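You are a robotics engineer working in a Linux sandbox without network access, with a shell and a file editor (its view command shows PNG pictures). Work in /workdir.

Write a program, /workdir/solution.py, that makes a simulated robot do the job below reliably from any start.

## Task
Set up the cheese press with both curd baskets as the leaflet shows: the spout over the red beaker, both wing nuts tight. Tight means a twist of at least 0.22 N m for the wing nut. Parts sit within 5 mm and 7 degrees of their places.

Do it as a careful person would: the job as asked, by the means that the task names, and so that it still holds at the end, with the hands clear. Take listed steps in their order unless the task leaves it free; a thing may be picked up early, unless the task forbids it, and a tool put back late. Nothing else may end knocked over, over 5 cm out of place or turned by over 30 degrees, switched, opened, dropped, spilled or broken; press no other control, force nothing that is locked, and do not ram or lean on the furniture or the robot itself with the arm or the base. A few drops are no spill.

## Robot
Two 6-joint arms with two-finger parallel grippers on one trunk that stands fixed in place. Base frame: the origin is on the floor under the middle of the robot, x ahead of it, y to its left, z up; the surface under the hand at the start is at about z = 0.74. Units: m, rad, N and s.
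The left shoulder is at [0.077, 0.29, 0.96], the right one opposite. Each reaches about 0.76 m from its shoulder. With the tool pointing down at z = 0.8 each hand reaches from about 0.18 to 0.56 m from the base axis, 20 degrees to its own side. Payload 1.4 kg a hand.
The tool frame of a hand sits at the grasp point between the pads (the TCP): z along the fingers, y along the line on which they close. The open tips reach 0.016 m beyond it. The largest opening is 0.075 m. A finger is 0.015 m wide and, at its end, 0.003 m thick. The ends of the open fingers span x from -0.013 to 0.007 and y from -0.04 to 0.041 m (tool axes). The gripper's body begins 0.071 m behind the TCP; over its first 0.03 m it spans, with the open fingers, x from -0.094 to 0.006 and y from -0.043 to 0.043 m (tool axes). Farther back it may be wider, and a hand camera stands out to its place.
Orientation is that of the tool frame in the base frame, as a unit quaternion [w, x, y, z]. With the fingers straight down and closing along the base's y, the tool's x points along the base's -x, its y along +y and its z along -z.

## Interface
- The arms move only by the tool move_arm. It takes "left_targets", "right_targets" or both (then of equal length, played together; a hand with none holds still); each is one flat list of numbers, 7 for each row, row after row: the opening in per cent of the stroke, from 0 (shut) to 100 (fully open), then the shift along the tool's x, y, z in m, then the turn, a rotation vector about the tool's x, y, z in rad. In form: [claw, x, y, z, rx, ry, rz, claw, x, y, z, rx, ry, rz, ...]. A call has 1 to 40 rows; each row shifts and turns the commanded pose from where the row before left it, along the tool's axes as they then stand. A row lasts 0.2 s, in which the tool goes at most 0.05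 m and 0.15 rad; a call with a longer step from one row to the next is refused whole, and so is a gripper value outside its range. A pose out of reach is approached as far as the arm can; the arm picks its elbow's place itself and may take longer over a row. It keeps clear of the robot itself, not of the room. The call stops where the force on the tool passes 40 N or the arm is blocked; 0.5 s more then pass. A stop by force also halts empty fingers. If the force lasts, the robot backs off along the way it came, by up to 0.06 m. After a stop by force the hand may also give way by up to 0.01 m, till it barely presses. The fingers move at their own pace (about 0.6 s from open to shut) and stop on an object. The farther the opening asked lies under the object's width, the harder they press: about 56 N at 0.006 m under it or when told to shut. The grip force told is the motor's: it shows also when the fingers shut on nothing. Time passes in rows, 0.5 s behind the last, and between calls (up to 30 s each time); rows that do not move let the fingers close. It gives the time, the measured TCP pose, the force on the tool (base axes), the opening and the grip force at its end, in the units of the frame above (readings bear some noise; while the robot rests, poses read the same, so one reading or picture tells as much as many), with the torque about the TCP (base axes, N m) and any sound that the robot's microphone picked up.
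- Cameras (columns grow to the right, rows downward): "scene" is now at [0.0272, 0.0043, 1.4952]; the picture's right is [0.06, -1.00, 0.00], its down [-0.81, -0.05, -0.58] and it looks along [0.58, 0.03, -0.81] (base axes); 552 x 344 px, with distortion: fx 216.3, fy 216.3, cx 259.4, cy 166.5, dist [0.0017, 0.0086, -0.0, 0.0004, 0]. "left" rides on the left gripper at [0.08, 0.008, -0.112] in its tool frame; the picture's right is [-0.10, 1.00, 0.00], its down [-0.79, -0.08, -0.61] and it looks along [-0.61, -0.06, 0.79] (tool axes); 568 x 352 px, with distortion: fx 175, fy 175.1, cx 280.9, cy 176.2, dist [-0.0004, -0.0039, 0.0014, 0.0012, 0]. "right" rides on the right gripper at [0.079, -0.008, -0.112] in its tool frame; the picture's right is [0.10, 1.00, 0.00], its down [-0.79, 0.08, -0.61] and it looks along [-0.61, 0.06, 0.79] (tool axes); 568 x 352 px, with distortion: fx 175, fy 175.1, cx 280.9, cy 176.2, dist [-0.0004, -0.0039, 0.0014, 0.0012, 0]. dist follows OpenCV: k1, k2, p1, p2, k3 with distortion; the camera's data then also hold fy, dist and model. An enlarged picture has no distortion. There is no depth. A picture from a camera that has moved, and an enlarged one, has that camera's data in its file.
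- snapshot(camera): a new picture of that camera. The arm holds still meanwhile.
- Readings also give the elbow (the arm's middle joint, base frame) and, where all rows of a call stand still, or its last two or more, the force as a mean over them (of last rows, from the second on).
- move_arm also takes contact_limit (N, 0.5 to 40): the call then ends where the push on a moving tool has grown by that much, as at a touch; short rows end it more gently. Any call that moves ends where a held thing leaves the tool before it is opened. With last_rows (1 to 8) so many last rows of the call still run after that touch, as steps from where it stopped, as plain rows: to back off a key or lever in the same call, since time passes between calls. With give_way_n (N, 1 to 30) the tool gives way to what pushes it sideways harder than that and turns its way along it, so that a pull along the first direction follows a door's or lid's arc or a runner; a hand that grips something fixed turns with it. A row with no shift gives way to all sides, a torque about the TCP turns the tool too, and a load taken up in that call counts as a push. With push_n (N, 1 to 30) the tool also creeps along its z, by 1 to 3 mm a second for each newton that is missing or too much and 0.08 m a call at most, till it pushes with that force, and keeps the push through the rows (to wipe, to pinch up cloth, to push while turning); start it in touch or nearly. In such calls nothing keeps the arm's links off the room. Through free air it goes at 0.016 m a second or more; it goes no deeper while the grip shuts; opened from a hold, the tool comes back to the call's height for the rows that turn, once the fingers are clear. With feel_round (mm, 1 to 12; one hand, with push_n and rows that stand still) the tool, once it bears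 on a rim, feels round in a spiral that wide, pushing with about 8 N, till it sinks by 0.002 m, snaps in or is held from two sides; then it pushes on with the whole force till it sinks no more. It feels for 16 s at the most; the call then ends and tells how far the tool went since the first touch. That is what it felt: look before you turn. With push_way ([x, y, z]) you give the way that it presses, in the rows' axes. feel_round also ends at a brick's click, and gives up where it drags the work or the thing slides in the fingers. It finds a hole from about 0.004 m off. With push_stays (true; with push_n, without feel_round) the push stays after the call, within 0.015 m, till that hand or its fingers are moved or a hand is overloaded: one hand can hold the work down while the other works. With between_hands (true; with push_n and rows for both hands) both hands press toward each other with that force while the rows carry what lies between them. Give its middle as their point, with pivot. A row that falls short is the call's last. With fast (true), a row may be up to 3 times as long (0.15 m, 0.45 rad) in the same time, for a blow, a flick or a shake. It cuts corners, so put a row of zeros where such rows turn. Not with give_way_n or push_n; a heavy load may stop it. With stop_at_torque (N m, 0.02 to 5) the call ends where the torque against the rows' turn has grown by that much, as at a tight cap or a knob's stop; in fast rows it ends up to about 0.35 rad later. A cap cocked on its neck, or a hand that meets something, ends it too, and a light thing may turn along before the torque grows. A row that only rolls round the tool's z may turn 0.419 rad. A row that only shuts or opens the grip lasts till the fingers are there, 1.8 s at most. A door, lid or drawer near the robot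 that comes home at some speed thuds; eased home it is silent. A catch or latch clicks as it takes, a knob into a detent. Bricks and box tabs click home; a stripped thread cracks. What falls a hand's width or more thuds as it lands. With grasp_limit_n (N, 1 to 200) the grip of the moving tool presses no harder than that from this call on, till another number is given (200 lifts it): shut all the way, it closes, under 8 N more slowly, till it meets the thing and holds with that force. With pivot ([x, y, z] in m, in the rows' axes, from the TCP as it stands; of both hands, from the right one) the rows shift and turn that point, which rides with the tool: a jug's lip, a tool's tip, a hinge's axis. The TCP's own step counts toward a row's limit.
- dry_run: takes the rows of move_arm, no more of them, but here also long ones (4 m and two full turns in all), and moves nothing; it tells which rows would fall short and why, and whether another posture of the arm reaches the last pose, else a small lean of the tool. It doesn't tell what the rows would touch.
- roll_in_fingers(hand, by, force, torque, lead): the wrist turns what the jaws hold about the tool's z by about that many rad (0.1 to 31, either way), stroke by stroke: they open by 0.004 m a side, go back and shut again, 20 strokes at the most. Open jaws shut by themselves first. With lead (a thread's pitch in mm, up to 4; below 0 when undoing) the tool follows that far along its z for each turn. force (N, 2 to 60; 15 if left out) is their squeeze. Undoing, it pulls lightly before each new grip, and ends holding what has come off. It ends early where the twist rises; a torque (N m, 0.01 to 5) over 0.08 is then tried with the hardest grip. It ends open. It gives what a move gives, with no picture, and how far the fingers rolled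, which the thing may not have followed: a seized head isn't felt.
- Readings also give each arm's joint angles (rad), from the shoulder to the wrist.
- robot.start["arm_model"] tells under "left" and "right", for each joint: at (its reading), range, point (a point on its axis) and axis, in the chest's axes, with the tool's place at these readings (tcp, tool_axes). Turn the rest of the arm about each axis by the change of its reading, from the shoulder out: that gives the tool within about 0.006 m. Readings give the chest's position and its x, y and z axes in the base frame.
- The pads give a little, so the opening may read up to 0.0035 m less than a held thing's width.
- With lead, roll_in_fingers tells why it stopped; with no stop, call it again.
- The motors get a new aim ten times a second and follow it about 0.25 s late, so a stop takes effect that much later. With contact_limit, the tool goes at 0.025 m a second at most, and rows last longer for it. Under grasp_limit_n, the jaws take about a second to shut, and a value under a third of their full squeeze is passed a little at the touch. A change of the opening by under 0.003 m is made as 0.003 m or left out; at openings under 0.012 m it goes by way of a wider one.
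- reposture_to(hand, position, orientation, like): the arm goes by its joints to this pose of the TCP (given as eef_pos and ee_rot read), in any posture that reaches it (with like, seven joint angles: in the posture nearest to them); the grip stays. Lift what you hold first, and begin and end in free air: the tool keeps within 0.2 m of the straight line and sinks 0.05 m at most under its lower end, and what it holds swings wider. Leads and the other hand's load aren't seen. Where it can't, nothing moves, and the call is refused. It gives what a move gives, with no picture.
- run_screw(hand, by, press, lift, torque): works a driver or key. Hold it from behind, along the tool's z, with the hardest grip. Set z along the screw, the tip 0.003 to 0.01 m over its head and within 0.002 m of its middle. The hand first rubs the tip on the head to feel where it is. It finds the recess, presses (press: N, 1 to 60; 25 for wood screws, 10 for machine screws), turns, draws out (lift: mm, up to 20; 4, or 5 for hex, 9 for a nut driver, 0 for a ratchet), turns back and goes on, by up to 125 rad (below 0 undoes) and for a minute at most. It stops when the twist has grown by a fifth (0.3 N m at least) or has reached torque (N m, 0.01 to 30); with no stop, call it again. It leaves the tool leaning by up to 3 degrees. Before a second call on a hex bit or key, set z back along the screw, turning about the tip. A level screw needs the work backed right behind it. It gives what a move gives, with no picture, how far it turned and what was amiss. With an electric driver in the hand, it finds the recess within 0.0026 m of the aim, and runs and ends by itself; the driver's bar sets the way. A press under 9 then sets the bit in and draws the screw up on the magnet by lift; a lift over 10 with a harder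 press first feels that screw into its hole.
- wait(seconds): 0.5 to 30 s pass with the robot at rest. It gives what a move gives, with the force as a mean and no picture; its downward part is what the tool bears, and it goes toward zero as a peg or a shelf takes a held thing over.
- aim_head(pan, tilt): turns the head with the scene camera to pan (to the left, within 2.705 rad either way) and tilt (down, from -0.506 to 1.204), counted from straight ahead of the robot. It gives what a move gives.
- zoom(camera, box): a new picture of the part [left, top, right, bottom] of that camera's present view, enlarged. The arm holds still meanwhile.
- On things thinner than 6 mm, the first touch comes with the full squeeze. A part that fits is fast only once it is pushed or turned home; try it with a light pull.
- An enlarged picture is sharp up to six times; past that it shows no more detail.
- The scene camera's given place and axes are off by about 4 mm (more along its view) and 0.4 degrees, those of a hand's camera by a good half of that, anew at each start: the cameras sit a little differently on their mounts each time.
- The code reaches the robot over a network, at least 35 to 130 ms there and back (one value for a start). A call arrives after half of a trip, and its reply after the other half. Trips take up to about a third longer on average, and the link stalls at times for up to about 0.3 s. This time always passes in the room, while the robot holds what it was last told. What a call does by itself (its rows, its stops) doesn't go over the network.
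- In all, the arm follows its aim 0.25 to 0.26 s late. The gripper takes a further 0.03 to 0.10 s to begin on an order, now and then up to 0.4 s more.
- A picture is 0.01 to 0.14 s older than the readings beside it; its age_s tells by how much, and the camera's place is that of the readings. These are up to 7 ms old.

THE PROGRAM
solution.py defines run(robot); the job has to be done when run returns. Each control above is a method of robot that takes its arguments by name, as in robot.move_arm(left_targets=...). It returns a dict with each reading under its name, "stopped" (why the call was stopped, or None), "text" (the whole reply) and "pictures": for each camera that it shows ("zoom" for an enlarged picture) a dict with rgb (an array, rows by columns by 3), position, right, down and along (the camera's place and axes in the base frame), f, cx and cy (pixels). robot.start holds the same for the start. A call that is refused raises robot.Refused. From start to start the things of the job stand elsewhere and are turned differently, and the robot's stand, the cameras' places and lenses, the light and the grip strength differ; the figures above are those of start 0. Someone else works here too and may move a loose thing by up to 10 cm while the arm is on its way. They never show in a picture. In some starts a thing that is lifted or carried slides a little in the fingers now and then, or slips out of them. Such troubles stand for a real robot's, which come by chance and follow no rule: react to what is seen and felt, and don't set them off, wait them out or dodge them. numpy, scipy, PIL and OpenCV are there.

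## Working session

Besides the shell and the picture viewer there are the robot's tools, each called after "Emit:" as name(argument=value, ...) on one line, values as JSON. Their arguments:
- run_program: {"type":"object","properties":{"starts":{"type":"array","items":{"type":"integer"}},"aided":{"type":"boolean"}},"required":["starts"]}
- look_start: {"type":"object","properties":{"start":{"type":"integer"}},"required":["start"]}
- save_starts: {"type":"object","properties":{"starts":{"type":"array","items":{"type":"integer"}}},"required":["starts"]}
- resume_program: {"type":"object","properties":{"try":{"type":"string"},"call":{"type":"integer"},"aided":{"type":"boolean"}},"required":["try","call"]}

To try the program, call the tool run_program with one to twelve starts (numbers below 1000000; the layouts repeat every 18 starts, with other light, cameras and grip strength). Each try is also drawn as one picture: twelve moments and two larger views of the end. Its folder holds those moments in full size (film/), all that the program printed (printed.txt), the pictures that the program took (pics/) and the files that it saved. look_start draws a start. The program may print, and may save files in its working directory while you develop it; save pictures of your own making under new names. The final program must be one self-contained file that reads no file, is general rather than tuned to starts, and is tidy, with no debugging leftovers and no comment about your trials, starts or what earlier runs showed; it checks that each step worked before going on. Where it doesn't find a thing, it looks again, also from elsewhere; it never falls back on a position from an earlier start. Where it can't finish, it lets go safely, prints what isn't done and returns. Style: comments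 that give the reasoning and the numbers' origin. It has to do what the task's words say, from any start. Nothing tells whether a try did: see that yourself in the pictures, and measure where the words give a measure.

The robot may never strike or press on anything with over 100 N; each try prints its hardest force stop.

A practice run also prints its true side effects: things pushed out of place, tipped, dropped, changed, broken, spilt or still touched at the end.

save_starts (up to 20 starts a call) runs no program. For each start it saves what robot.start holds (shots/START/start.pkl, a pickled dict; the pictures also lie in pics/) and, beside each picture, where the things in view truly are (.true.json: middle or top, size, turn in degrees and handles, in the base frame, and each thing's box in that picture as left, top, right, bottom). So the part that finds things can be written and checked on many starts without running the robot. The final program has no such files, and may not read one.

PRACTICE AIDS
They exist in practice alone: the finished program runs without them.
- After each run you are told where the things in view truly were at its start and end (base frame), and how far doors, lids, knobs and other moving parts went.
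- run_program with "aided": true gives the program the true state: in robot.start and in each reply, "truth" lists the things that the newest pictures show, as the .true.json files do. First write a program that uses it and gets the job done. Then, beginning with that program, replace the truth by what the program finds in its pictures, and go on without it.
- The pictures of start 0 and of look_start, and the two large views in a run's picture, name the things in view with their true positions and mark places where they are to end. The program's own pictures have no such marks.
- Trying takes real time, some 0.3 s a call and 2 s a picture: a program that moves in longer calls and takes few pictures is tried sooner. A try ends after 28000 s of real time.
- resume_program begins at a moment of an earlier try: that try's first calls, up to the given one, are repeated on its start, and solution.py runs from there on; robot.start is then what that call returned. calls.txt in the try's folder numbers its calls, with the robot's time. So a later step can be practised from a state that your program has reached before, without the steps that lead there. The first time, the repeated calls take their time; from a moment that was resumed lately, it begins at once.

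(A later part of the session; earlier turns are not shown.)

```bash
cd /workdir; cat src/s6x_search.py src/s7_grasps.py src/s8_swing.py
```

```text
# ---------------------------------------------------------------------------- search
# A part is first guessed by its tint, then proved by its edges in an enlarged picture.

# Each tint is log(red / green) and log(green / blue), less the blue table's, which takes out the
# light's colour.  The parts are of two woods.
BLUE, PALE, WOOD, BRASS, RED, UNSEEN = range(6)
TINTS = [(BLUE, (0, 0)), (PALE, (0.22, 0.3)), (WOOD, (0.36, 0.56)), (WOOD, (0.53, 0.73)),
         (BRASS, (0.43, 1.1)), (RED, (0.8, 0.2))]


class Kind:
    """What to search for: so many of a model, of this tint, alike after a turn by period.

    marks are the points that have to show the tint, and in_view is the share of them that leaves
    its turn beyond doubt.  rests are the ways that it may rest (degrees about its x), and levels
    (mm) the heights that it may rest at.
    """

    def __init__(self, model, count, tint, period, in_view=0.6, marks=None, rests=(0,),
                 levels=(0,)):
        self.model, self.count, self.tint, self.in_view = model, count, tint, in_view
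        self.marks = model.inside if marks is None else marks
        self.points = np.concatenate([model.inside[:50], self.marks[-50:]])
        turns = spin(Z, np.arange(0, max(period, 1), 15) * DEG)
        poses = np.concatenate([turns @ spin(X, rest * DEG) for rest in rests])
        foot = carry(poses, model.inside.mean(0)) * [1, 1, 0]
        foot[:, 2] = carry(poses, model.hull)[..., 2].min(1) * (tilt(poses) > 1)
        self.poses, self.levels = shift(-foot) @ poses, TABLE + np.multiply(levels, MM)
        self.spacing = np.clip(length(model.inside[:, :2]).max() / 10, 2 * MM, 10 * MM)
        around = model.middle + RANDOM.uniform(-1.6, 1.6, (4000, 3)) * model.radius
        self.around = around[abs(model.distance(around) - 3 * self.spacing) < 1.5 * self.spacing]


# In the order of search: a part that could pass for another comes after it, as does a part that
# may lie on another.
SMALL = (0, 8, 16, PLINTH)      # the table, the parts board, its rails, and the press's base
KINDS = {kind.model: kind for kind in (
    Kind(PRESS, 1, WOOD, 360), Kind(LEAFLET, 1, PALE, 360), Kind(BASKET, 2, PALE, 0),
    Kind(TRAY, 1, PALE, 360, in_view=0.7, marks=Model('spout', TRAY.shapes[-1:]).inside),
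    Kind(PLATE, 1, PALE, 0), Kind(BAR, 1, WOOD, 180),
    Kind(FOLLOWER, 2, WOOD, 0), Kind(BOARD, 1, WOOD, 360), Kind(BEAKER, 1, RED, 0),
    Kind(WASHER, 2, PALE, 0, levels=SMALL),
    Kind(NUT, 2, BRASS, 360, in_view=0.8, rests=(0, 90), levels=SMALL))}


class Search:
    """Searches one camera's whole view."""

    def __init__(self, world, camera, zoom):
        self.world, self.camera = world, camera
        self.picture = camera.panorama(zoom)
        logs = np.log(self.picture.smooth + 2)
        tints = logs[..., :2] - logs[..., 1:]
        bluish = tints[::4, ::4].reshape(-1, 2)
        tints -= np.median([(-0.15, -0.17), *bluish[bluish.sum(1) < -0.1]], 0)
        nearest = np.argmin([length(tints - np.float32(tint)) for _, tint in TINTS], 0)
        self.tints = np.array([name for name, _ in TINTS], np.uint8)[nearest]
        blue = cv2.erode(np.uint8(self.tints == BLUE), np.ones((9, 9)))
        self.table = np.zeros_like(blue)
        if blue.any():
            cv2.fillConvexPoly(self.table, cv2.convexHull(cv2.findNonZero(blue)), 1)
        parts = [thing for thing in world.things if thing is not world.table]
        self.tints[self.mask(lambda points, eye: world.hidden(points, eye, parts), 2)] = UNSEEN
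        for thing in parts:
            self.strike_out(thing)

    def behind(self, pixels, level):
        """The points at this level that lie behind the pixels, 1.6 m off at most."""
        rays = np.insert((pixels - self.picture.centre) / self.picture.f, 2, 1, -1)
        pose = self.camera.pose()
        rays, drop = rays @ pose[:3, :3].T / length(rays)[..., None], level - pose[2, 3]
        return pose[:3, 3] + rays * drop / np.minimum(rays[..., 2:], drop / 1.6)

    def mask(self, hides, margin=1):
        """The pixels where the table is hidden, with a margin of so many times 5 pixels."""
        grid = np.stack(np.meshgrid(*[np.arange(2, size, 5) for size in self.picture.size]), -1)
        eye = self.camera.pose()[:3, 3]
        coarse = np.uint8([hides(row, eye) for row in self.behind(grid, TABLE)])
        coarse = cv2.dilate(coarse, None, iterations=margin)
        return cv2.resize(coarse, self.tints.shape[::-1], interpolation=cv2.INTER_NEAREST) > 0

    def strike_out(self, thing):
        """A known thing tells nothing more, but small parts may still lie on a wooden base."""
        back = inverse(thing.pose())
        mask = self.mask(lambda points, eye: thing.model.hides(carry(back, points), carry(back, eye)))
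        if thing.model in (PRESS, BOARD):
            self.tints[mask & (self.tints == WOOD)] = BLUE
        else:
            self.tints[mask] = UNSEEN

    def pixels(self, points):
        return self.picture.project(carry(inverse(self.camera.pose()), points))

    def tints_at(self, points):
        pixels = self.pixels(points)
        at = np.rint(pixels).astype(int).clip(0, self.picture.size - 1)
        return np.where(self.picture.inside(pixels, 0), self.tints[at[..., 1], at[..., 0]], UNSEEN)

    def merits(self, kind, pose, places):
        """Up to 1 where the part, shifted there, shows its tint with the table's all round it."""
        inner = self.tints_at(places[:, None] + carry(pose, kind.points))
        merits = (inner == kind.tint).mean(1) + 0.4 * (inner == UNSEEN).mean(1)
        fair = (merits > 0.4) & (inner == kind.tint).any(1)
        if fair.any():
            eye = carry(inverse(pose), self.camera.pose()[:3, 3] - places[fair].mean(0))
            around = kind.around[~kind.model.hides(kind.around, eye)
                                 & ~kind.model.hides(kind.around, 2 * kind.model.middle - eye)]
            outer = self.tints_at(places[fair, None] + carry(pose, around[:80]))
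            merits[fair] -= 0.5 * (outer == kind.tint).mean(1) + 0.1 * (outer != BLUE).mean(1)
        return merits * fair

    def guesses(self, kind):
        """Poses on a grid near the tint, and their merits."""
        near = cv2.dilate(np.uint8(self.tints == kind.tint), np.ones((9, 9))) & self.table
        poses, merits = [np.zeros((0, 4, 4))], [[]]
        for level in kind.levels:
            cells = np.rint(self.behind(np.argwhere(near)[:, ::-1], level) / kind.spacing)
            cells = np.unique(cells[:, 0] + 1j * cells[:, 1]) * kind.spacing
            places = np.stack([cells.real, cells.imag, np.full(len(cells), level)], 1)
            if level > TABLE:   # there has to be a top face to rest on
                under, over = (self.world.clearance(places[:, None] + [0, 0, z], 0, self.world.things)
                               for z in (-4 * MM, 4 * MM))
                places = places[(under < 0) & (over > 0)]
            for pose in kind.poses if len(places) else ():
                merit = self.merits(kind, pose, places)
                poses.append(shift(places[merit > 0.3]) @ pose)
                merits.append(merit[merit > 0.3])
        return np.concatenate(poses), np.concatenate(merits)

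    def leads(self, kind):
        """For each likely place, best first: its best poses, one for each turn."""
        poses, merits = self.guesses(kind)
        order = np.argsort(-merits)[:20000]
        poses, merits = poses[order], merits[order]
        middles = self.behind(self.pixels(carry(poses, kind.model.inside.mean(0))), TABLE)
        leads, least = [], 0.7 * merits.max(initial=0)
        while len(poses) and merits[0] > least and len(leads) < 4:
            apart = length(middles - middles[0]) / kind.spacing
            # Along a line of sight, a part rests on the first top face that there is.
            feet = carry(poses, kind.model.hull)[..., 2].min(1)
            rival = (apart < 8) & (merits > merits[0] - 0.15)
            near = poses[(apart < 8) & (feet > feet[rival].max() - 4 * MM)]
            firsts = np.unique(near[:, :3, :3].round(2) + 0, axis=0, return_index=True)[1]
            leads.append(near[np.sort(firsts)[:10]])
            poses, merits, middles = (part[apart > 12] for part in (poses, merits, middles))
        return leads

    def find(self, thing):
        """Puts a missing thing into the world if it is found; else returns where it might be."""
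        world, kind, trials = self.world, KINDS[thing.model], []
        leads = self.leads(kind)

        def suppose(pose):
            thing.put(None, pose, np.zeros((6, 6)))
            thing.loosen(thing.rests(kind.spacing / MM + 1, 9))

        for poses in leads:
            pixels = self.camera.pixels(carry(poses[0], kind.model.hull * 1.3))
            picture = self.camera.enlarge(pixels.min(0) - 4, pixels.max(0) + 4)
            for pose in poses:
                suppose(pose)
                fit = world.fit(picture, thing)
                if fit:
                    seen = self.camera.pose() @ fit.pose
                    merit = self.merits(kind, seen, np.zeros((1, 3)))[0]
                    tints = self.tints_at(carry(seen, kind.marks))
                    # True finds reach 1.35 to 1.95 in edges and tints together, others 1.15.
                    proved = (fit.score > FOUND + 0.1 and fit.score + merit > 1.2
                              and np.mean(tints == kind.tint) > 0.5
                              and np.mean(tints != UNSEEN) > kind.in_view)
                    trials.append((fit.score + merit, proved, pose, fit))
        self.trials = [(a, b, self.camera.pose() @ fit.pose) for a, b, c, fit in trials]
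        _, proved, pose, fit = max(trials, key=lambda trial: trial[0], default=[False] * 4)
        if not proved:
            return [poses[0, :3, 3] for poses in leads]
        suppose(pose)
        thing.loosen(thing.rests(30, 30))
        world.belief.fuse(self.camera, thing, fit.pose, *fit.evidence())
        world.missing.remove(thing)
        world.things.append(thing)
        self.strike_out(thing)
        return []


# ---------------------------------------------------------------------------- grasps
# A tool that points straight down reaches only 0.37 m at the rods' height, so every pinch comes
# in many leans about its closing line, which stays level.

LEANS = np.r_[-50:30:10, 30:61:5] * DEG
HOVER = 0.04    # the hand comes and goes by this much straight up


class Pinch:
    """A family of grasps on one kind of part, as tool poses in the part's axes.

    tools has one row for each turn that leaves the part looking the same, so a part taken by
    one entry of a column may be set down by any other.  widths (mm) bound the opening that
    tells of a good hold.  A scraping pinch first sets the fingertips on the table.
    """

    def __init__(self, model, tools, symmetry, widths, opening, force=200, burden=0, scrapes=False):
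        self.widths, self.opening = np.multiply(widths, MM), opening * MM
        self.force, self.burden, self.scrapes = force, burden, scrapes
        balls = hand_balls(self.opening)
        tools = tools.reshape(-1, 4, 4)
        free = [(model.distance(carry(tool, balls[:, :3])) - balls[:, 3]).min() > 1 * MM
                for tool in tools]
        self.tools = spin(Z, np.arange(symmetry) * 2 * np.pi / symmetry)[:, None] @ tools[free]

    def fits(self, width):
        return self.widths[0] < width < self.widths[1]


def pinches_at(places, floor, headings=(0,)):
    """Tool poses over the places (mm), with the fingers' lowest corner at the floor's height."""
    leaning = spin(Y, -LEANS) @ DOWN @ shift(-PAD)
    leaning = rise(floor * MM - carry(leaning, TIP_CORNERS)[..., 2].min(1)) @ leaning
    places = shift([(x * MM, y * MM, 0) for x, y in places])
    return places[:, None, None] @ spin(Z, np.multiply(headings, DEG))[:, None] @ leaning


def rim_pinch(model, radius, floor, symmetry=36, **options):
    tools = pinches_at([(0, radius)], floor, (0, 180))
    if symmetry == 1:
        tools = spin(Z, np.arange(0, 360, 10) * DEG)[:, None, None, None] @ tools
    return Pinch(model, tools, symmetry, (0.3, 8), 18, **options)


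def all_round(height, line):
    """Tool poses all round a closing line at this height (mm) on the nut's axis.

    A nut that lies is pinched near whichever corner of the fingertips is then the lower one.
    """
    tools = rise(height * MM) @ line @ spin(Y, np.arange(0, 360, 10) * DEG)[:, None]
    lower = tools[..., 1, 0] * np.sign(tools[..., 1, 2])    # the sine of the lean
    return tools @ shift(np.multiply.outer(np.interp(lower, [-0.3, 0, 0.3], [5, 0, -2]),
                                           [MM, 0, 0]) - [0, 0, 10 * MM])


ACROSS_WINGS, ALONG_THREAD = spin(Z, np.pi / 2), spin(X, np.array([[[90]], [[-90]]]) * DEG)
PINCHES = {
    BEAKER: [Pinch(BEAKER, pinches_at([(0, 0)], 16), 36, (39, 47), 60, force=15),
             rim_pinch(BEAKER, 21, 22, force=15, burden=0.5)],
    TRAY: [rim_pinch(TRAY, 53.7, 7, symmetry=1)],
    PLATE: [rim_pinch(PLATE, 53.7, 14)],
    BASKET: [rim_pinch(BASKET, 46, 36)],
    FOLLOWER: [Pinch(FOLLOWER, pinches_at([(0, 0)], 15), 36, (37, 46), 58)],
    BAR: [Pinch(BAR, pinches_at([(-x, 0), (x, 0)], 4), 2, (30, 37), 52, burden=(x / 45) ** 2)
          for x in (5, 20, 40, 60)],
    WASHER: [Pinch(WASHER, pinches_at([(0, 0)], -4), 36, (18, 26), 36, force=25),
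             Pinch(WASHER, pinches_at([(0, 0)], 1.5), 36, (18, 26), 36, force=25, burden=3,
                   scrapes=True)],
    NUT: [Pinch(NUT, all_round(15.5, ACROSS_WINGS), 2, (38, 47), 58, force=35),
          Pinch(NUT, all_round(10, ALONG_THREAD), 2, (8, 24), 42, force=35, burden=1)]}


def hand_room(world, arm, joints, opening, ignore):
    """The hand's clearance from all but one thing; negative where it would touch the table."""
    centres, radii = arm.balls(joints, opening)
    # The fingertips are placed to a millimetre; parts farther from them need more room.
    radii = radii + np.r_[(0.016 - hand_balls(0)[:, 2]) / 20, [0.01] * 10].clip(0, 0.01)
    room = np.full(len(joints), -1.0)
    above = (centres[..., 2] - radii).min(1) > TABLE
    room[above] = world.clearance(centres[above], radii,
                                  [thing for thing in world.things if thing is not ignore])
    return room


def hand_costs(world, arm, tools, opening, ignore, hover):
    """How awkward each tool pose is, from reach, room and lean; infinite where it will not do."""
    shape, tools = tools.shape[:-2], tools.reshape(-1, 4, 4)
    costs = np.full(len(tools), np.inf)
    joints = arm.solve(np.stack([tools, rise(hover) @ tools]))
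    slack = leeway(joints).min(0)
    fit = np.flatnonzero(slack > 0.04)
    room = np.minimum(*(hand_room(world, arm, level[fit], opening, ignore) for level in joints))
    lean = np.arccos(-tools[fit, 2, 2].clip(-1, 1))
    costs[fit] = np.where(room > 1 * MM, 0.06 / slack[fit] + 3 * MM / room.clip(1 * MM)
                          + lean ** 2 + (tools[fit, 2, 0] > 0.1) * 0.3, np.inf)
    return costs.reshape(shape)


class Station:
    """A pose of a part, with the best grasp of each column there, for both arms.

    The part may arrive tipped about the closing line by any of the tips, and turned about its
    own axis by any of the spins (degrees).
    """

    def __init__(self, world, thing, pose, hover=HOVER, tips=(0,), spins=(0,)):
        self.pose, self.costs, self.tools = pose, {}, {}
        tips = np.multiply(tips, DEG)[:, None, None]
        spins = spin(Z, np.multiply(spins, DEG))[:, None, None, None]
        for pinch in PINCHES[thing.model]:
            tipping = nudge(tips[..., None] * pinch.tools[..., :3, 1] @ np.eye(3, 6, 3))
            tools = spins @ tipping @ pinch.tools
            for arm in world.arms:
                costs = hand_costs(world, arm, pose @ tools, pinch.opening, thing, hover)
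                costs = (costs + 10 * tips ** 2 + pinch.burden / 2).reshape(-1, costs.shape[-1])
                best = costs.argmin(0), np.arange(costs.shape[1])
                self.costs[arm, pinch] = costs[best]
                self.tools[arm, pinch] = tools.reshape(*costs.shape, 4, 4)[best]

    def least(self):
        return min(costs.min() for costs in self.costs.values())


class Carry:
    """The cheapest way to take a part from one station to another in one grasp."""

    def __init__(self, start, end):
        totals = {key: start.costs[key] + end.costs[key] for key in start.costs}
        key = self.arm, self.pinch = min(totals, key=lambda key: totals[key].min())
        column = totals[key].argmin()
        self.cost, self.tool = totals[key][column], start.tools[key][column]
        self.turn = end.tools[key][column] @ inverse(self.tool)     # with which the part arrives
        self.origin = start.pose


HAND_OVER = 4   # the cost of one more grasp, on the scale of hand_costs


def next_station(start, end, spots, direct=True):
    """The cost of the cheapest way from start to end by any of the spots, and its next station."""
    stations = [start, *spots, end]
    costs = np.array([np.concatenate(list(station.costs.values())) for station in stations])
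    legs = np.array([(row + costs).min(1) for row in costs]) + HAND_OVER
    if not direct:
        legs[-1, 0] = np.inf
    total, before = dijkstra(legs, indices=len(stations) - 1, return_predecessors=True)
    return total[0], stations[max(before[0], 0)]




# ---------------------------------------------------------------------------- wing nuts
# The hand straddles the nut with its closing line level, shuts, and swings clockwise about the rod.
# It holds the nut by the wings' tips, or by the hub with the wings between the fingers.  At any
# other angle the shutting fingers would wedge the nut round, and with a tight nut the whole press.

PITCH = 1.25 * MM   # of an M8 thread
STRADDLE = 58 * MM
NOTCH = 5 * DEG     # a swing is planned in such steps
# The twist (N m) beyond that of free running at which the nut is tight.  It is about twice what
# the task asks, as the motors tell it only roughly; the press turns on the table at about 1.
TIGHT = 0.42


class Swing:
    """The widest swing of one hand about a nut.

    Far from the shoulder the wrist's ranges allow it only if the lean changes on the way.
    """

    def __init__(self, world, arm, nut):
        self.arm, self.nut = arm, nut
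        bearing = np.arctan2(*(nut.pose() - arm.foot)[1::-1, 3])
        headings, leans = bearing - np.arange(-30, 31) * NOTCH, np.arange(17) * NOTCH
        tools = self.poses(headings[:, None], leans)
        costs = hand_costs(world, arm, tools, STRADDLE, nut, 0)
        costs[arm.solve(tools)[..., 2] < -0.72] = np.inf    # a swing overshoots at the elbow
        changes = np.abs(np.subtract.outer(leans, leans)) / NOTCH
        tolls = np.where(changes < 2.5, 0.05 * changes ** 2, np.inf)
        best, paths = (0, []), [(0, [])] * len(leans)
        for row, gains in enumerate(1 - costs / 10):
            offers = np.array([worth for worth, _ in paths]) - tolls
            paths = [(offer.max() + gain, paths[offer.argmax()][1] + [(row, column)])
                     if gain > -np.inf else (0, [])
                     for column, (offer, gain) in enumerate(zip(offers, gains))]
            best = max(best, *paths)
        rows, columns = np.array(best[1] or [(0, 0)]).T
        # Half a turn brings the wings round to where they were, so more is of no use.
        count = min(len(rows), 35)
        window = np.convolve(costs[rows, columns], np.ones(count), 'valid')
        kept = slice(window.argmin(), window.argmin() + count)
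        self.start, self.leans = headings[rows[kept][0]], leans[columns[kept]]
        self.span, self.cost = (count - 1) * NOTCH, window.min() / count
        self.swung = self.span / 2

    def poses(self, headings, leans):
        """Tool poses with the fingers' lowest corner 3 mm over the washer, centred on the hub."""
        beyond = np.interp(leans, np.array([0, 30, 45, 65, 90]) * DEG, [-7.5, -3, 1, 8, 12])
        above = np.interp(leans, np.array([60, 90]) * DEG, [3, 7])
        return (shift(self.nut.pose()[:3, 3]) @ spin(Z, headings)
                @ shift(np.stack([beyond, 0 * beyond, above], -1) * MM)
                @ spin(Y, -leans) @ DOWN @ shift(-TIP_CORNERS[0]))

    def tool(self, swung):
        """The tool's pose (or poses) after it has swung so far."""
        return self.poses(self.start - swung,
                          np.interp(swung, np.arange(len(self.leans)) * NOTCH, self.leans))

    def move(self, end):
        swung = np.linspace(self.swung, end, int(abs(end - self.swung) / NOTCH) + 2)[1:]
        self.swung = end
        self.arm.sweep(self.tool(swung), 12 * MM)

    def bite(self):
        """Swings back as far as a hold can be had, and shuts.  Returns the wings' play there.

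        The tips hold with the wings -6 to 5 degrees ahead of the closing line.  The hub holds
        from 75 to 102 degrees; under load the wings then fall back to 66, against the fingers.
        """
        ahead = (self.start + np.pi / 2 - heading(self.nut.pose()) + 6 * DEG) % np.pi - 6 * DEG
        by_tips = ahead < 75 * DEG
        self.move(max(0, ahead - (5 if by_tips else 102) * DEG))
        self.arm.settle(self.tool(self.swung), within=1 * MM)
        with suppress(Slip):
            self.arm.grip(0, grasp_limit_n=200)
        return 0 if by_tips else ahead - self.swung - 66 * DEG

    def stroke(self, step, twists):
        """Turns the nut on, feeling after each step.  Returns how far, and whether it is tight.

        twists gathers the readings, most of which are those of free running.  At its stop the
        nut and the wrist together yield a degree for 0.08 N m.
        """
        arm, play = self.arm, self.bite()
        first, width, twist, strained = self.swung, arm.width, 0, 0
        with suppress(Slip):
            # The limit on strained steps is for a press that turns before the twist is reached.
            while self.swung < self.span and twist < TIGHT and strained < play + 16 * DEG:
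                size = step if twist < TIGHT / 3 else 2 * DEG
                self.move(min(self.span, self.swung + size))
                twist = arm.wrench[5] - np.median(twists)
                twists.append(arm.wrench[5])
                strained = strained + size if twist > TIGHT / 2 else 0
        tight = abs(arm.width - width) < 3 * MM and (
            twist > TIGHT or twist > 0.7 * TIGHT and strained > play + 16 * DEG)
        turned = self.swung - first
        with suppress(Slip):
            arm.grip(STRADDLE)
        self.nut.local = self.nut.local @ rise(-PITCH * turned / (2 * np.pi))
        self.move(self.span / 2)
        return turned, tight
```

```bash
cd /workdir; cat src/s9_job.py
```

```text
# ---------------------------------------------------------------------------- finding the parts

def parked(arm):
    return np.array([1.5 * arm.sign, 0, -0.1, -0.3, 0, 0])


class Surveyor(World):
    """Finds the parts and the arms' errors."""

    def park(self, arm):
        """Swings the arm out to its side, where it hides nothing on the table."""
        if travel_cost(arm.joints, parked(arm)) > 0.03:
            self.travel(arm, parked(arm))

    def unfold(self):
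        """Raises both hands straight up, then parks them, before anything has been seen."""
        for arm in self.arms:
            raised = arm.joints - [0, 0.5, 0, 0, 0, 0]
            for goal in (raised, np.r_[parked(arm)[0], raised[1:]], parked(arm)):
                arm.follow(np.linspace(arm.aim(), goal, 20)[1:], 40 * MM)

    def viewpoints(self, arm, points, distance, room, leans=(-0.3, 0.8), count=600):
        """Random postures in which the arm's camera looks at a point from about that far."""
        bearing = np.arctan2(*(points - arm.foot[:3, 3]).T[1::-1])
        tools = (spin(Z, bearing + RANDOM.normal(0, 0.6, count))
                 @ spin(Y, -RANDOM.uniform(*leans, count)) @ DOWN
                 @ spin(Z, RANDOM.normal(0, 0.6, count)))
        # The point is to lie in the picture's upper half, which the hand does not fill.
        sight = RANDOM.normal([0, -0.3, 1], [0.25, 0.15, 0], (count, 3))
        sight *= (distance * RANDOM.uniform(0.8, 1.25, count) / length(sight))[:, None]
        tools[:, :3, 3] = points - (tools @ arm.camera.local @ shift(sight))[:, :3, 3]
        joints = arm.solve(tools)
        joints = joints[leeway(joints) > 0.08]
        return joints[self.room(arm, joints, arm.opening) > room][:40] if len(joints) else []

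    def calibrate(self, arm):
        """Learns the arm's errors by looking at the press from where they show most."""
        def worth(joints):
            effort = 1 + travel_cost(arm.joints, joints)
            with arm.as_if_at(joints):
                doubt = self.belief.doubt(arm.camera, self.press).diagonal()
                seen = self.outline(arm.camera, self.press)[1]
            return np.sqrt(doubt[:3].sum() + 0.04 * doubt[3:].sum()) * seen ** 2 / effort

        self.park(self.other(arm))
        views = 0
        for _ in range(12):
            choices = self.viewpoints(arm, carry(self.press.pose(), [0, 0, 0.08]), 0.32,
                                      0.049 if views < 2 else 0.035)
            if len(choices):
                self.travel(arm, max(choices, key=worth))
                views += self.sees(arm.camera, self.press)
            if views == 6:
                return
        raise Trouble(f'the {arm.side} hand does not see the press')

    def search(self, camera, zoom):
        """Finds missing things in their order till one fails; returns where that one might be."""
        view = Search(self, camera, zoom)
        for thing in sorted(self.missing, key=lambda thing: list(KINDS).index(thing.model)):
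            leads = view.find(thing)
            if thing in self.missing and thing.model is LEAFLET:
                self.missing.remove(thing)      # it stands beyond the parts and is not needed
            elif thing in self.missing:
                return thing, leads
        return None, []

    def peek(self, thing, leads):
        """Looks for the thing with the hands, first where the scene camera does not see."""
        grid = np.stack(np.meshgrid(np.arange(0.13, 0.75, 0.025), np.arange(-0.6, 0.75, 0.025),
                                    TABLE + 5 * MM), -1).reshape(-1, 3)
        grid = grid[self.clearance(grid[:, None], 0, self.things[1:]) > 0.01]
        chances = 0.02 + self.hidden(grid, self.scene.pose()[:3, 3])

        def in_sight(arm, joints):
            with arm.as_if_at(joints):
                eye, pixels = arm.camera.pose()[:3, 3], arm.camera.pixels(grid)
                # Small parts need a near view, flat ones a steep one.
                seen = (np.all((pixels > 30) & (pixels < arm.camera.size - 30), 1)
                        & (length(grid - eye) < min(0.45, 1.5 * (eye[2] - TABLE))))
                seen[seen] = ~self.hidden(grid[seen], eye, arms=[arm])
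            return seen

        for _ in range(10):
            weights = chances * (1 + 10 * sum(length(grid - lead) < 0.09 for lead in leads))
            targets = RANDOM.choice(grid, 600, p=weights / weights.sum())
            views = [(arm, joints) for arm in self.arms
                     for joints in self.viewpoints(arm, targets, 0.3, 0.03, (-0.7, 0.8))]
            arm, joints = max(views, key=lambda view: weights @ in_sight(*view))
            self.park(self.other(arm))
            self.travel(arm, joints)
            chances[in_sight(arm, joints)] *= 0.1
            leads = leads + self.search(arm.camera, 2)[1][:1]
            if thing not in self.missing:
                return
        raise Trouble(f'a {thing.model.name} is not found')

    def survey(self):
        while self.missing:
            for arm in self.arms:
                self.park(arm)
            thing, leads = self.search(self.scene, 3)
            if thing:
                self.peek(thing, leads)

    def lose(self, thing):
        self.things.remove(thing)
        self.missing.append(thing)


# ---------------------------------------------------------------------------- carrying

class Seat:
    """Where a kind of part is to go: a pose on the base, which is the press or the table.

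    The part has a close fit from entry (mm) above it, and is let go at drop above it.  It rests
    on the part in another seat, and inside that can only be play off its middle.  rods are those
    that it goes down on.
    """

    def __init__(self, model, base, place, entry=3, on=None, play=None, drop=0, rods=(), **freedom):
        self.model, self.base, self.place, self.on, self.play = model, base, place, on, play
        self.entry, self.drop, self.rods, self.freedom = entry * MM, drop * MM, rods, freedom
        self.part = None

    def guides(self):
        return [guide for guide in (self.on and self.on.part, self.base)
                if guide and guide.model is not CHASSIS]

    def pose(self):
        place = self.place.copy()
        if self.play:
            off = (inverse(self.base.pose()) @ self.on.part.pose())[:2, 3]
            place[:2, 3] = off * max(0, 1 - self.play * MM / (length(off) + 1e-9))
        return self.base.pose() @ place

    def station(self, world, thing):
        station = Station(world, thing, rise(self.drop) @ self.pose(),
                          max(self.entry - self.drop + 0.018, 0.03), **self.freedom)
        station.seat = self
        return station

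    def holds(self, thing):
        """Whether the part sits here, by 3.5 mm and 5 degrees of the task's 5 and 7."""
        off = inverse(self.base.pose() @ self.place) @ thing.pose()
        askew = abs(heading(off)) if self.model is TRAY else 0
        if self.model is NUT:   # it goes on down its thread
            off[2, 3] = max(off[2, 3], 0)
        return length(off[:3, 3]) < 3.5 * MM and max(tilt(off), askew) < 5 * DEG


# Aims (mm) for a part that catches: along the camera's sight, where it judges worst, and across.
RETRIES = [(0, 0), (1.2, 0), (-1.2, 0), (0, 0), (2.4, 0), (-2.4, 0), (0, 1.2), (0, -1.2)]


class Porter(Surveyor):
    """Takes parts from place to place."""

    def spots(self, thing, rested, count):
        """Seats on free table, among the places where parts have stood.

        The part stands upright there, or lies as it did when it rested in the given pose.
        """
        model, others = thing.model, [other for other in self.things if other is not thing]
        corners = self.ground[RANDOM.integers(len(self.ground), size=(20 * count, 3))]
        places = np.einsum('ni,nij->nj', RANDOM.dirichlet([1, 1, 1], len(corners)), corners)
        poses = spin(Z, RANDOM.uniform(-np.pi, np.pi, len(places)))
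        if tilt(rested) > 1:
            poses[::2] = poses[::2] @ rested
        poses[:, :3, 3] = places * [1, 1, 0]
        poses = rise(TABLE - carry(poses, model.hull)[..., 2].min(1)) @ poses
        shares = np.linspace(0, 1, 4)[:, None, None]
        points = (model.middle + shares * (model.hull - model.middle)).reshape(-1, 3)
        free = self.clearance(carry(poses, points), 0, others) > 0.025
        return [Seat(model, self.table, rise(-TABLE) @ pose) for pose in poses[free][:count]]

    def plan(self, starts, seat, direct=True):
        """Which of the parts to take, how, and whither: to the seat, or first to a spot."""
        for count in (0, 60, 120, 240):
            choices = []
            for thing, start in starts.items():
                spots = [spot.station(self, thing)
                         for spot in self.spots(thing, start.pose, count)] if count else []
                cost, station = next_station(start, seat.station(self, thing), spots, direct)
                choices.append((cost, thing, start, station))
            cost, thing, start, station = min(choices, key=lambda choice: choice[0])
            if cost < (np.inf if count else 2.5 * HAND_OVER):
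                return thing, Carry(start, station), station.seat
        raise Trouble(f'neither arm can bring the {seat.model.name} to its place')

    def move(self, thing, way, seat):
        self.suspect = thing
        self.pick_up(thing, way)
        self.set_down(way.arm, seat, way.turn)

    def pick_up(self, thing, way):
        arm, name = way.arm, thing.model.name

        def tool(height):
            return rise(height) @ thing.level() @ way.tool

        self.park(self.other(arm))
        arm.opening = way.pinch.opening
        self.travel(arm, tool(HOVER))
        arm.way = way
        for height in (HOVER, 0.022):
            arm.settle(tool(height), within=2 * MM)
            if not self.sees(arm.camera, thing):
                raise Trouble(f'the {name} is not where it was')
        arm.settle(tool(0.018), within=1 * MM)
        floor = -4 * MM if way.pinch.scrapes or thing.lies() else 0
        if arm.lower(tool(floor), stride=5 * MM) + floor > 3 * MM:
            raise Trouble(f'the fingers met something on their way round the {name}')
        arm.grip(0, grasp_limit_n=way.pinch.force)
        if not way.pinch.fits(arm.width):
            raise Trouble(f'the fingers missed the {name}')
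        thing.put(arm, thing.pose(), thing.doubts(1.5, 1.5, 3, 3))
        way.roll = inverse(thing.level()) @ thing.pose()
        arm.held = thing
        arm.glide(rise(HOVER) @ arm.pose())
        self.look(arm.camera, [thing])

    def watch(self, arm, seat, cameras):
        """Looks at the held part together with what it has to fit."""
        thing, guides = arm.held, seat.guides()
        thing.loosen(thing.doubts(0.3, 0.3, 0.5, 0.3))
        for guide in guides:    # the press creeps when it is touched
            guide.loosen(guide.doubts(0.2, 0.05, 0.05, 0.1))
        tips = [carry(self.press.pose(), [x * MM, 0, (ROD_TOP + 8) * MM]) for x in seat.rods]
        views = [tip + 0.03 * np.r_[np.eye(3), -np.eye(3)] for tip in tips] or [np.concatenate(
            [carry(pose, thing.model.hull) for pose in (thing.pose(), seat.pose())])]
        seen = np.array([[(score or 0) > FOUND for score in self.look(camera, [thing] + guides, view)]
                         for camera in cameras for view in views]).any(0)
        if not seen[0]:
            raise Trouble(f'the {thing.model.name} is not seen in the hand')
        return seen[1:].any() or not guides

    def set_down(self, arm, seat, turn):
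        """Lines the held part up over its seat, lowers it, and lets go once it is seen there."""
        thing = arm.held

        def tool(height, aside=(0, 0)):
            return shift([*aside, height]) @ seat.pose() @ turn @ arm.way.roll @ inverse(thing.local)

        self.travel(arm, tool(seat.entry + 0.022))
        arm.settle(tool(seat.entry + 0.02), thing.local[:3, 3], within=1.5 * MM)
        if not self.watch(arm, seat, [arm.camera, self.scene]):
            raise Trouble('the press is not where it was')
        for along, across in RETRIES:
            arm.settle(tool(seat.entry + 0.008), thing.local[:3, 3], within=1 * MM)
            self.watch(arm, seat, [arm.camera, self.scene])
            sight = thing.pose()[:3, 3] - arm.camera.pose()[:3, 3]
            aside = spin(Z, np.arctan2(sight[1], sight[0]))[:2, :2] @ [along * MM, across * MM]
            point = thing.local[:3, 3]
            arm.settle(tool(seat.entry + 0.004, aside), point, within=0.5 * MM)
            if seat.entry > 0.01 and arm.lower(tool(seat.entry - 4 * MM, aside), point,
                                               stride=1.5 * MM if seat.rods else 3 * MM) > 2 * MM:
                continue
            arm.lower(tool(seat.drop or -3 * MM), point, guided=bool(seat.rods))
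            self.watch(arm, seat, [arm.camera])
            off = inverse(seat.pose() @ turn) @ thing.pose()
            if thing.pose()[2, 3] < seat.pose()[2, 3] + seat.drop + 3 * MM and (
                    length(off[:2, 3]) < 4 * MM):
                return self.let_go(arm, seat)
        raise Trouble(f'the {thing.model.name} does not go into its place')

    def let_go(self, arm, seat):
        thing = arm.held
        arm.glide(rise(1 * MM) @ arm.pose())
        pose = thing.pose()
        arm.grip(arm.way.pinch.opening)
        arm.held = None
        if thing.lies():
            pose = rise(seat.pose()[2, 3] - pose[2, 3]) @ pose
        else:
            pose = upright(pose, seat.pose()[2, 3])
        doubt = thing.rests(2, 3) if seat.base is self.table else thing.doubts(1.5, 1.5, 1.5, 2)
        thing.put(seat.base, pose, doubt)
        arm.glide(rise(HOVER) @ arm.pose())
        arm.way = None
        if not any([self.sees(camera, thing) for camera in (arm.camera, self.scene)]):
            raise Trouble(f'the {thing.model.name} is not seen where it was let go')

    def put_away(self, arm):
        """Sets the held part down on the table, with the grasp that it has."""
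        thing, way = arm.held, arm.way
        spots = self.spots(thing, way.origin, 200)
        tools = np.array([spot.pose() @ way.tool for spot in spots])
        costs = hand_costs(self, arm, tools, way.pinch.opening, thing, HOVER)
        self.set_down(arm, spots[np.argmin(costs + 3 * length((tools - arm.pose())[:, :3, 3]))],
                      np.eye(4))

    def clear_hands(self):
        """Gets both hands empty and parked, from wherever a trouble has left them."""
        for arm in self.arms:
            if arm.held and not (arm.way.pinch.fits(arm.width) and self.sees(arm.camera, arm.held)):
                arm.held.put(None, arm.held.pose(), np.zeros((6, 6)))
                self.lose(arm.held)
                arm.held = None
            if arm.way:
                with suppress(Trouble):
                    if not arm.held:
                        arm.grip(arm.way.pinch.opening)
                    arm.glide(rise(HOVER) @ arm.pose())
            if arm.held:
                self.put_away(arm)
            arm.way = None
        for arm in self.arms:
            self.park(arm)

    def recover(self):
        """Checks on everything that is in view, and searches for what is not where it was."""
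        self.clear_hands()
        for thing in self.things[1:]:
            if thing is self.suspect and thing.parent is not self.press:
                self.lose(thing)
            elif (thing is self.suspect or thing.parent is not self.press) and (
                    self.outline(self.scene, thing)[1] > 0.5 and thing.model is not LEAFLET
                    and not self.sees(self.scene, thing)):
                self.lose(thing)
        self.survey()


# ---------------------------------------------------------------------------- the job

REACH = 0.55    # farther from both shoulders than this, a hand cannot swing round a rod
PULL = 0.035    # the press is drawn nearer by this much at most, well within the task's 5 cm


class Job(Porter):

    def __init__(self, robot):
        super().__init__(robot)
        self.press, self.suspect, self.ground = self.missing[0], None, None
        self.twists = [0.12]    # what the motors read while a nut runs free
        self.seats = []

        def seat(model, x, y, z, entry, **options):
            self.seats.append(Seat(model, self.press, shift([x * MM, y * MM, z * MM]), entry,
                                   **options))
            return self.seats[-1]

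        # The leaflet's order.  The heights add up from the parts' sizes.
        seat(BEAKER, 0, RING_Y, PLINTH, 3)
        below = seat(TRAY, 0, 0, PEDESTAL, 7)
        for model, z, entry, play in ((BASKET, 62, 14, 3), (FOLLOWER, 90, 24, 0.5),
                                      (PLATE, 115, 7, 0.3), (BASKET, 126, 14, 3),
                                      (FOLLOWER, 154, 24, 0.5)):
            below = seat(model, 0, 0, z, entry, on=below, play=play)
        self.bar = seat(BAR, 0, 0, 186, 37, rods=(-ROD_X, ROD_X))
        for x in (-ROD_X, ROD_X):   # the fingers reach below a washer, so it slides the last bit
            seat(WASHER, x, 0, 204, 19, on=self.bar, drop=7, rods=[x], tips=(0, -10, 10, -20, 20))
        # A rod's top 11 mm have no thread.
        self.nuts = [seat(NUT, x, 0, 212, 11, on=self.bar, rods=[x], spins=range(0, 180, 15))
                     for x in (-ROD_X, ROD_X)]
        self.undone = [f'the {seat.model.name} is not in place' for seat in self.seats]
        self.undone.append('the wing nuts are not tight')

    def insist(self, step, *arguments):
        """Does a step; after a trouble it sorts things out and begins that step anew."""
        for tries in range(6):
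            try:
                if tries:
                    self.recover()
                return step(*arguments)
            except Trouble as trouble:
                print(f'Trouble: {trouble}.')
        raise Trouble('six tries have failed')

    def work(self):
        self.unfold()
        self.insist(self.get_ready)
        for nut in self.all(NUT):
            self.insist(self.make_way, nut)
        # The far nut comes first, as the hand passes close over the near rod to turn it.
        self.nuts.sort(key=lambda seat: -seat.pose()[0, 3])
        for seat in self.seats[:-2]:
            if seat is self.bar:
                self.insist(self.draw_near, self.press.pose()[:3, 3].copy())
            self.insist(self.fill, seat)
            self.undone.pop(0)
        # Each nut is run down before the next is tightened, so that the bar comes down level.
        self.insist(self.screw, self.nuts[0], False)
        self.undone.pop(0)
        self.insist(self.screw, self.nuts[1], True)
        self.undone.pop(0)
        for seat in 3 * self.nuts:
            if self.insist(self.screw, seat, True) < 60 * DEG:
                break
        self.undone.pop(0)

    def get_ready(self):
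        self.search(self.scene, 3)
        if self.press in self.missing:
            raise Trouble('the press is not found')
        for arm in self.arms:
            self.calibrate(arm)
        self.survey()
        self.ground = np.array([thing.pose()[:3, 3] for thing in self.things
                                if thing.model not in (CHASSIS, LEAFLET)])

    def fill(self, seat):
        """Brings a part to the seat, by way of the table where one grasp will not do."""
        taken = [other.part for other in self.seats if other is not seat]
        for _ in range(5):
            parts = [part for part in self.all(seat.model) if part not in taken]
            there = [part for part in parts if part.parent is self.press]
            if there and seat.holds(there[0]):
                seat.part = there[0]
                return
            self.move(*self.plan({part: Station(self, part, part.level()) for part in there or parts},
                                 seat))
        raise Trouble(f'the {seat.model.name} does not stay in its place')

    def pull(self):
        """The arm that is to draw the press nearer, and the shift: none if both rods are near."""
        ways = [min([(arm, (arm.foot - seat.pose())[:3, 3] * [1, 1, 0]) for arm in self.arms],
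                    key=lambda way: length(way[1])) for seat in self.nuts]
        arm, way = max(ways, key=lambda way: length(way[1]))
        return arm, way / length(way) * PULL * (length(way) > REACH)

    def make_way(self, nut):
        """Sets a nut aside if the finished stack would shut it in."""
        start = Station(self, nut, nut.level())
        pulled = shift(self.pull()[1]) @ self.press.pose()
        ghosts = [self.add(model, pulled) for model in (PRESS, STACK)]
        try:
            if Station(self, nut, nut.level()).least() < 2 * HAND_OVER or start.least() == np.inf:
                return
            aside = self.plan({nut: start}, self.nuts[0], direct=False)
        finally:
            self.things = [thing for thing in self.things if thing not in ghosts]
        self.move(*aside)

    def draw_near(self, origin):
        """Pulls the press nearer by a rod, held so low that it slides and does not tip."""
        arm, pull = self.pull()
        if not pull.any() or length(self.press.pose()[:3, 3] - origin) > PULL / 4:
            return
        grips = shift([(x * MM, 0, z * MM) for x in (-ROD_X, ROD_X) for z in (75, 90, 105)])
        tools = (self.press.pose() @ grips[:, None, None]
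                 @ spin(Z, np.arange(0, 360, 10) * DEG)[:, None]
                 @ spin(Y, np.array([-60, -67, -74]) * DEG) @ DOWN @ rise(-5 * MM)).reshape(-1, 4, 4)
        costs = sum(hand_costs(self, arm, poses, 0.03, ignore, 0) for poses, ignore in (
            (tools, None), (tools @ rise(-0.04), None), (shift(pull) @ tools, self.press)))
        if costs.min() == np.inf:
            return
        grip = inverse(self.press.pose()) @ tools[costs.argmin()]
        self.park(self.other(arm))
        arm.opening = 0.03
        self.travel(arm, self.press.pose() @ grip @ rise(-0.04))
        if not self.sees(arm.camera, self.press):
            raise Trouble('the press is not where it was')
        arm.settle(self.press.pose() @ grip, within=1 * MM)
        start = arm.pose()
        try:
            arm.grip(0, grasp_limit_n=200)
            # The soft arm stretches by a few centimetres before the press follows.
            for share in np.arange(0.15, 2.5, 0.15):
                arm.glide(shift(share * pull) @ start, 3 * MM)
                if (arm.pose() - start)[:3, 3] @ pull > 0.9 * PULL ** 2:
                    break
        finally:
            moved = shift((arm.pose() - start)[:3, 3])
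            arm.glide(moved @ start)
            arm.grip(0.03)
            arm.glide(moved @ start @ rise(-0.04))
        # It has turned about the rod by some degrees as it trailed.
        rod = shift([np.sign(grip[0, 3]) * ROD_X * MM, 0, 0])
        poses = moved @ self.press.pose() @ rod @ spin(Z, np.arange(-12, 13, 4) * DEG) @ inverse(rod)
        self.press.loosen(self.press.rests(4, 2))
        if not (self.suppose(self.scene, self.press, poses) and self.sees(arm.camera, self.press)):
            raise Trouble('the press is not seen after the pull')

    def screw(self, seat, tight):
        """Sets a nut on and turns it down to its washer, or till it is tight; returns how far."""
        self.fill(seat)
        nut, bar = seat.part, self.bar.part
        self.suspect = nut
        swing = max((Swing(self, arm, nut) for arm in self.arms),
                    key=lambda swing: swing.span - swing.cost / 2)
        arm, total, fast = swing.arm, 0, False
        if swing.span < 90 * DEG:
            raise Trouble('neither hand can swing round the wing nut')

        def height():
            """Finds the wings; returns how far the nut is above its washer."""
            nut.loosen(np.diag(sigmas(0.1, 0.3, 0.1, 10) ** 2))
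            bar.loosen(bar.doubts(0.2, 0.15, 0.1, 0.1))
            self.press.loosen(self.press.rests(0.5, 0.3))
            if not self.suppose(arm.camera, nut, nut.local @ spin(Z, np.arange(6) * np.pi / 6), [bar]):
                raise Trouble('the wing nut is not seen on its rod')
            return (inverse(bar.pose()) @ nut.pose())[2, 3] - BAR.height - WASHER.height

        self.park(self.other(arm))
        arm.opening = STRADDLE
        self.travel(arm, swing.tool(swing.swung) @ rise(-0.03))
        height()
        try:
            arm.glide(swing.tool(swing.swung))
            for _ in range(70):     # 7 mm of thread are 35 of the shortest strokes
                above = height()
                if fast and above < 1.2 * MM or not tight and above < 0.3 * MM:
                    return total
                # The stop comes about a millimetre after the washer is touched.
                turned, fast = swing.stroke((25 if above > 1.2 * MM else 6) * DEG, self.twists)
                total += turned
            raise Trouble('the wing nut does not come down')
        finally:
            arm.grip(STRADDLE)
            arm.glide(swing.tool(swing.swung) @ rise(-0.03))


def run(robot):
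    job = Job(robot)
    try:
        job.work()
    except (Trouble, robot.Refused) as trouble:
        print(f'Given up: {trouble}.')
    with suppress(Trouble, robot.Refused):
        job.clear_hands()
    print('Not done: ' + '; '.join(job.undone) + '.' if job.undone else 'The press is set up.')
```

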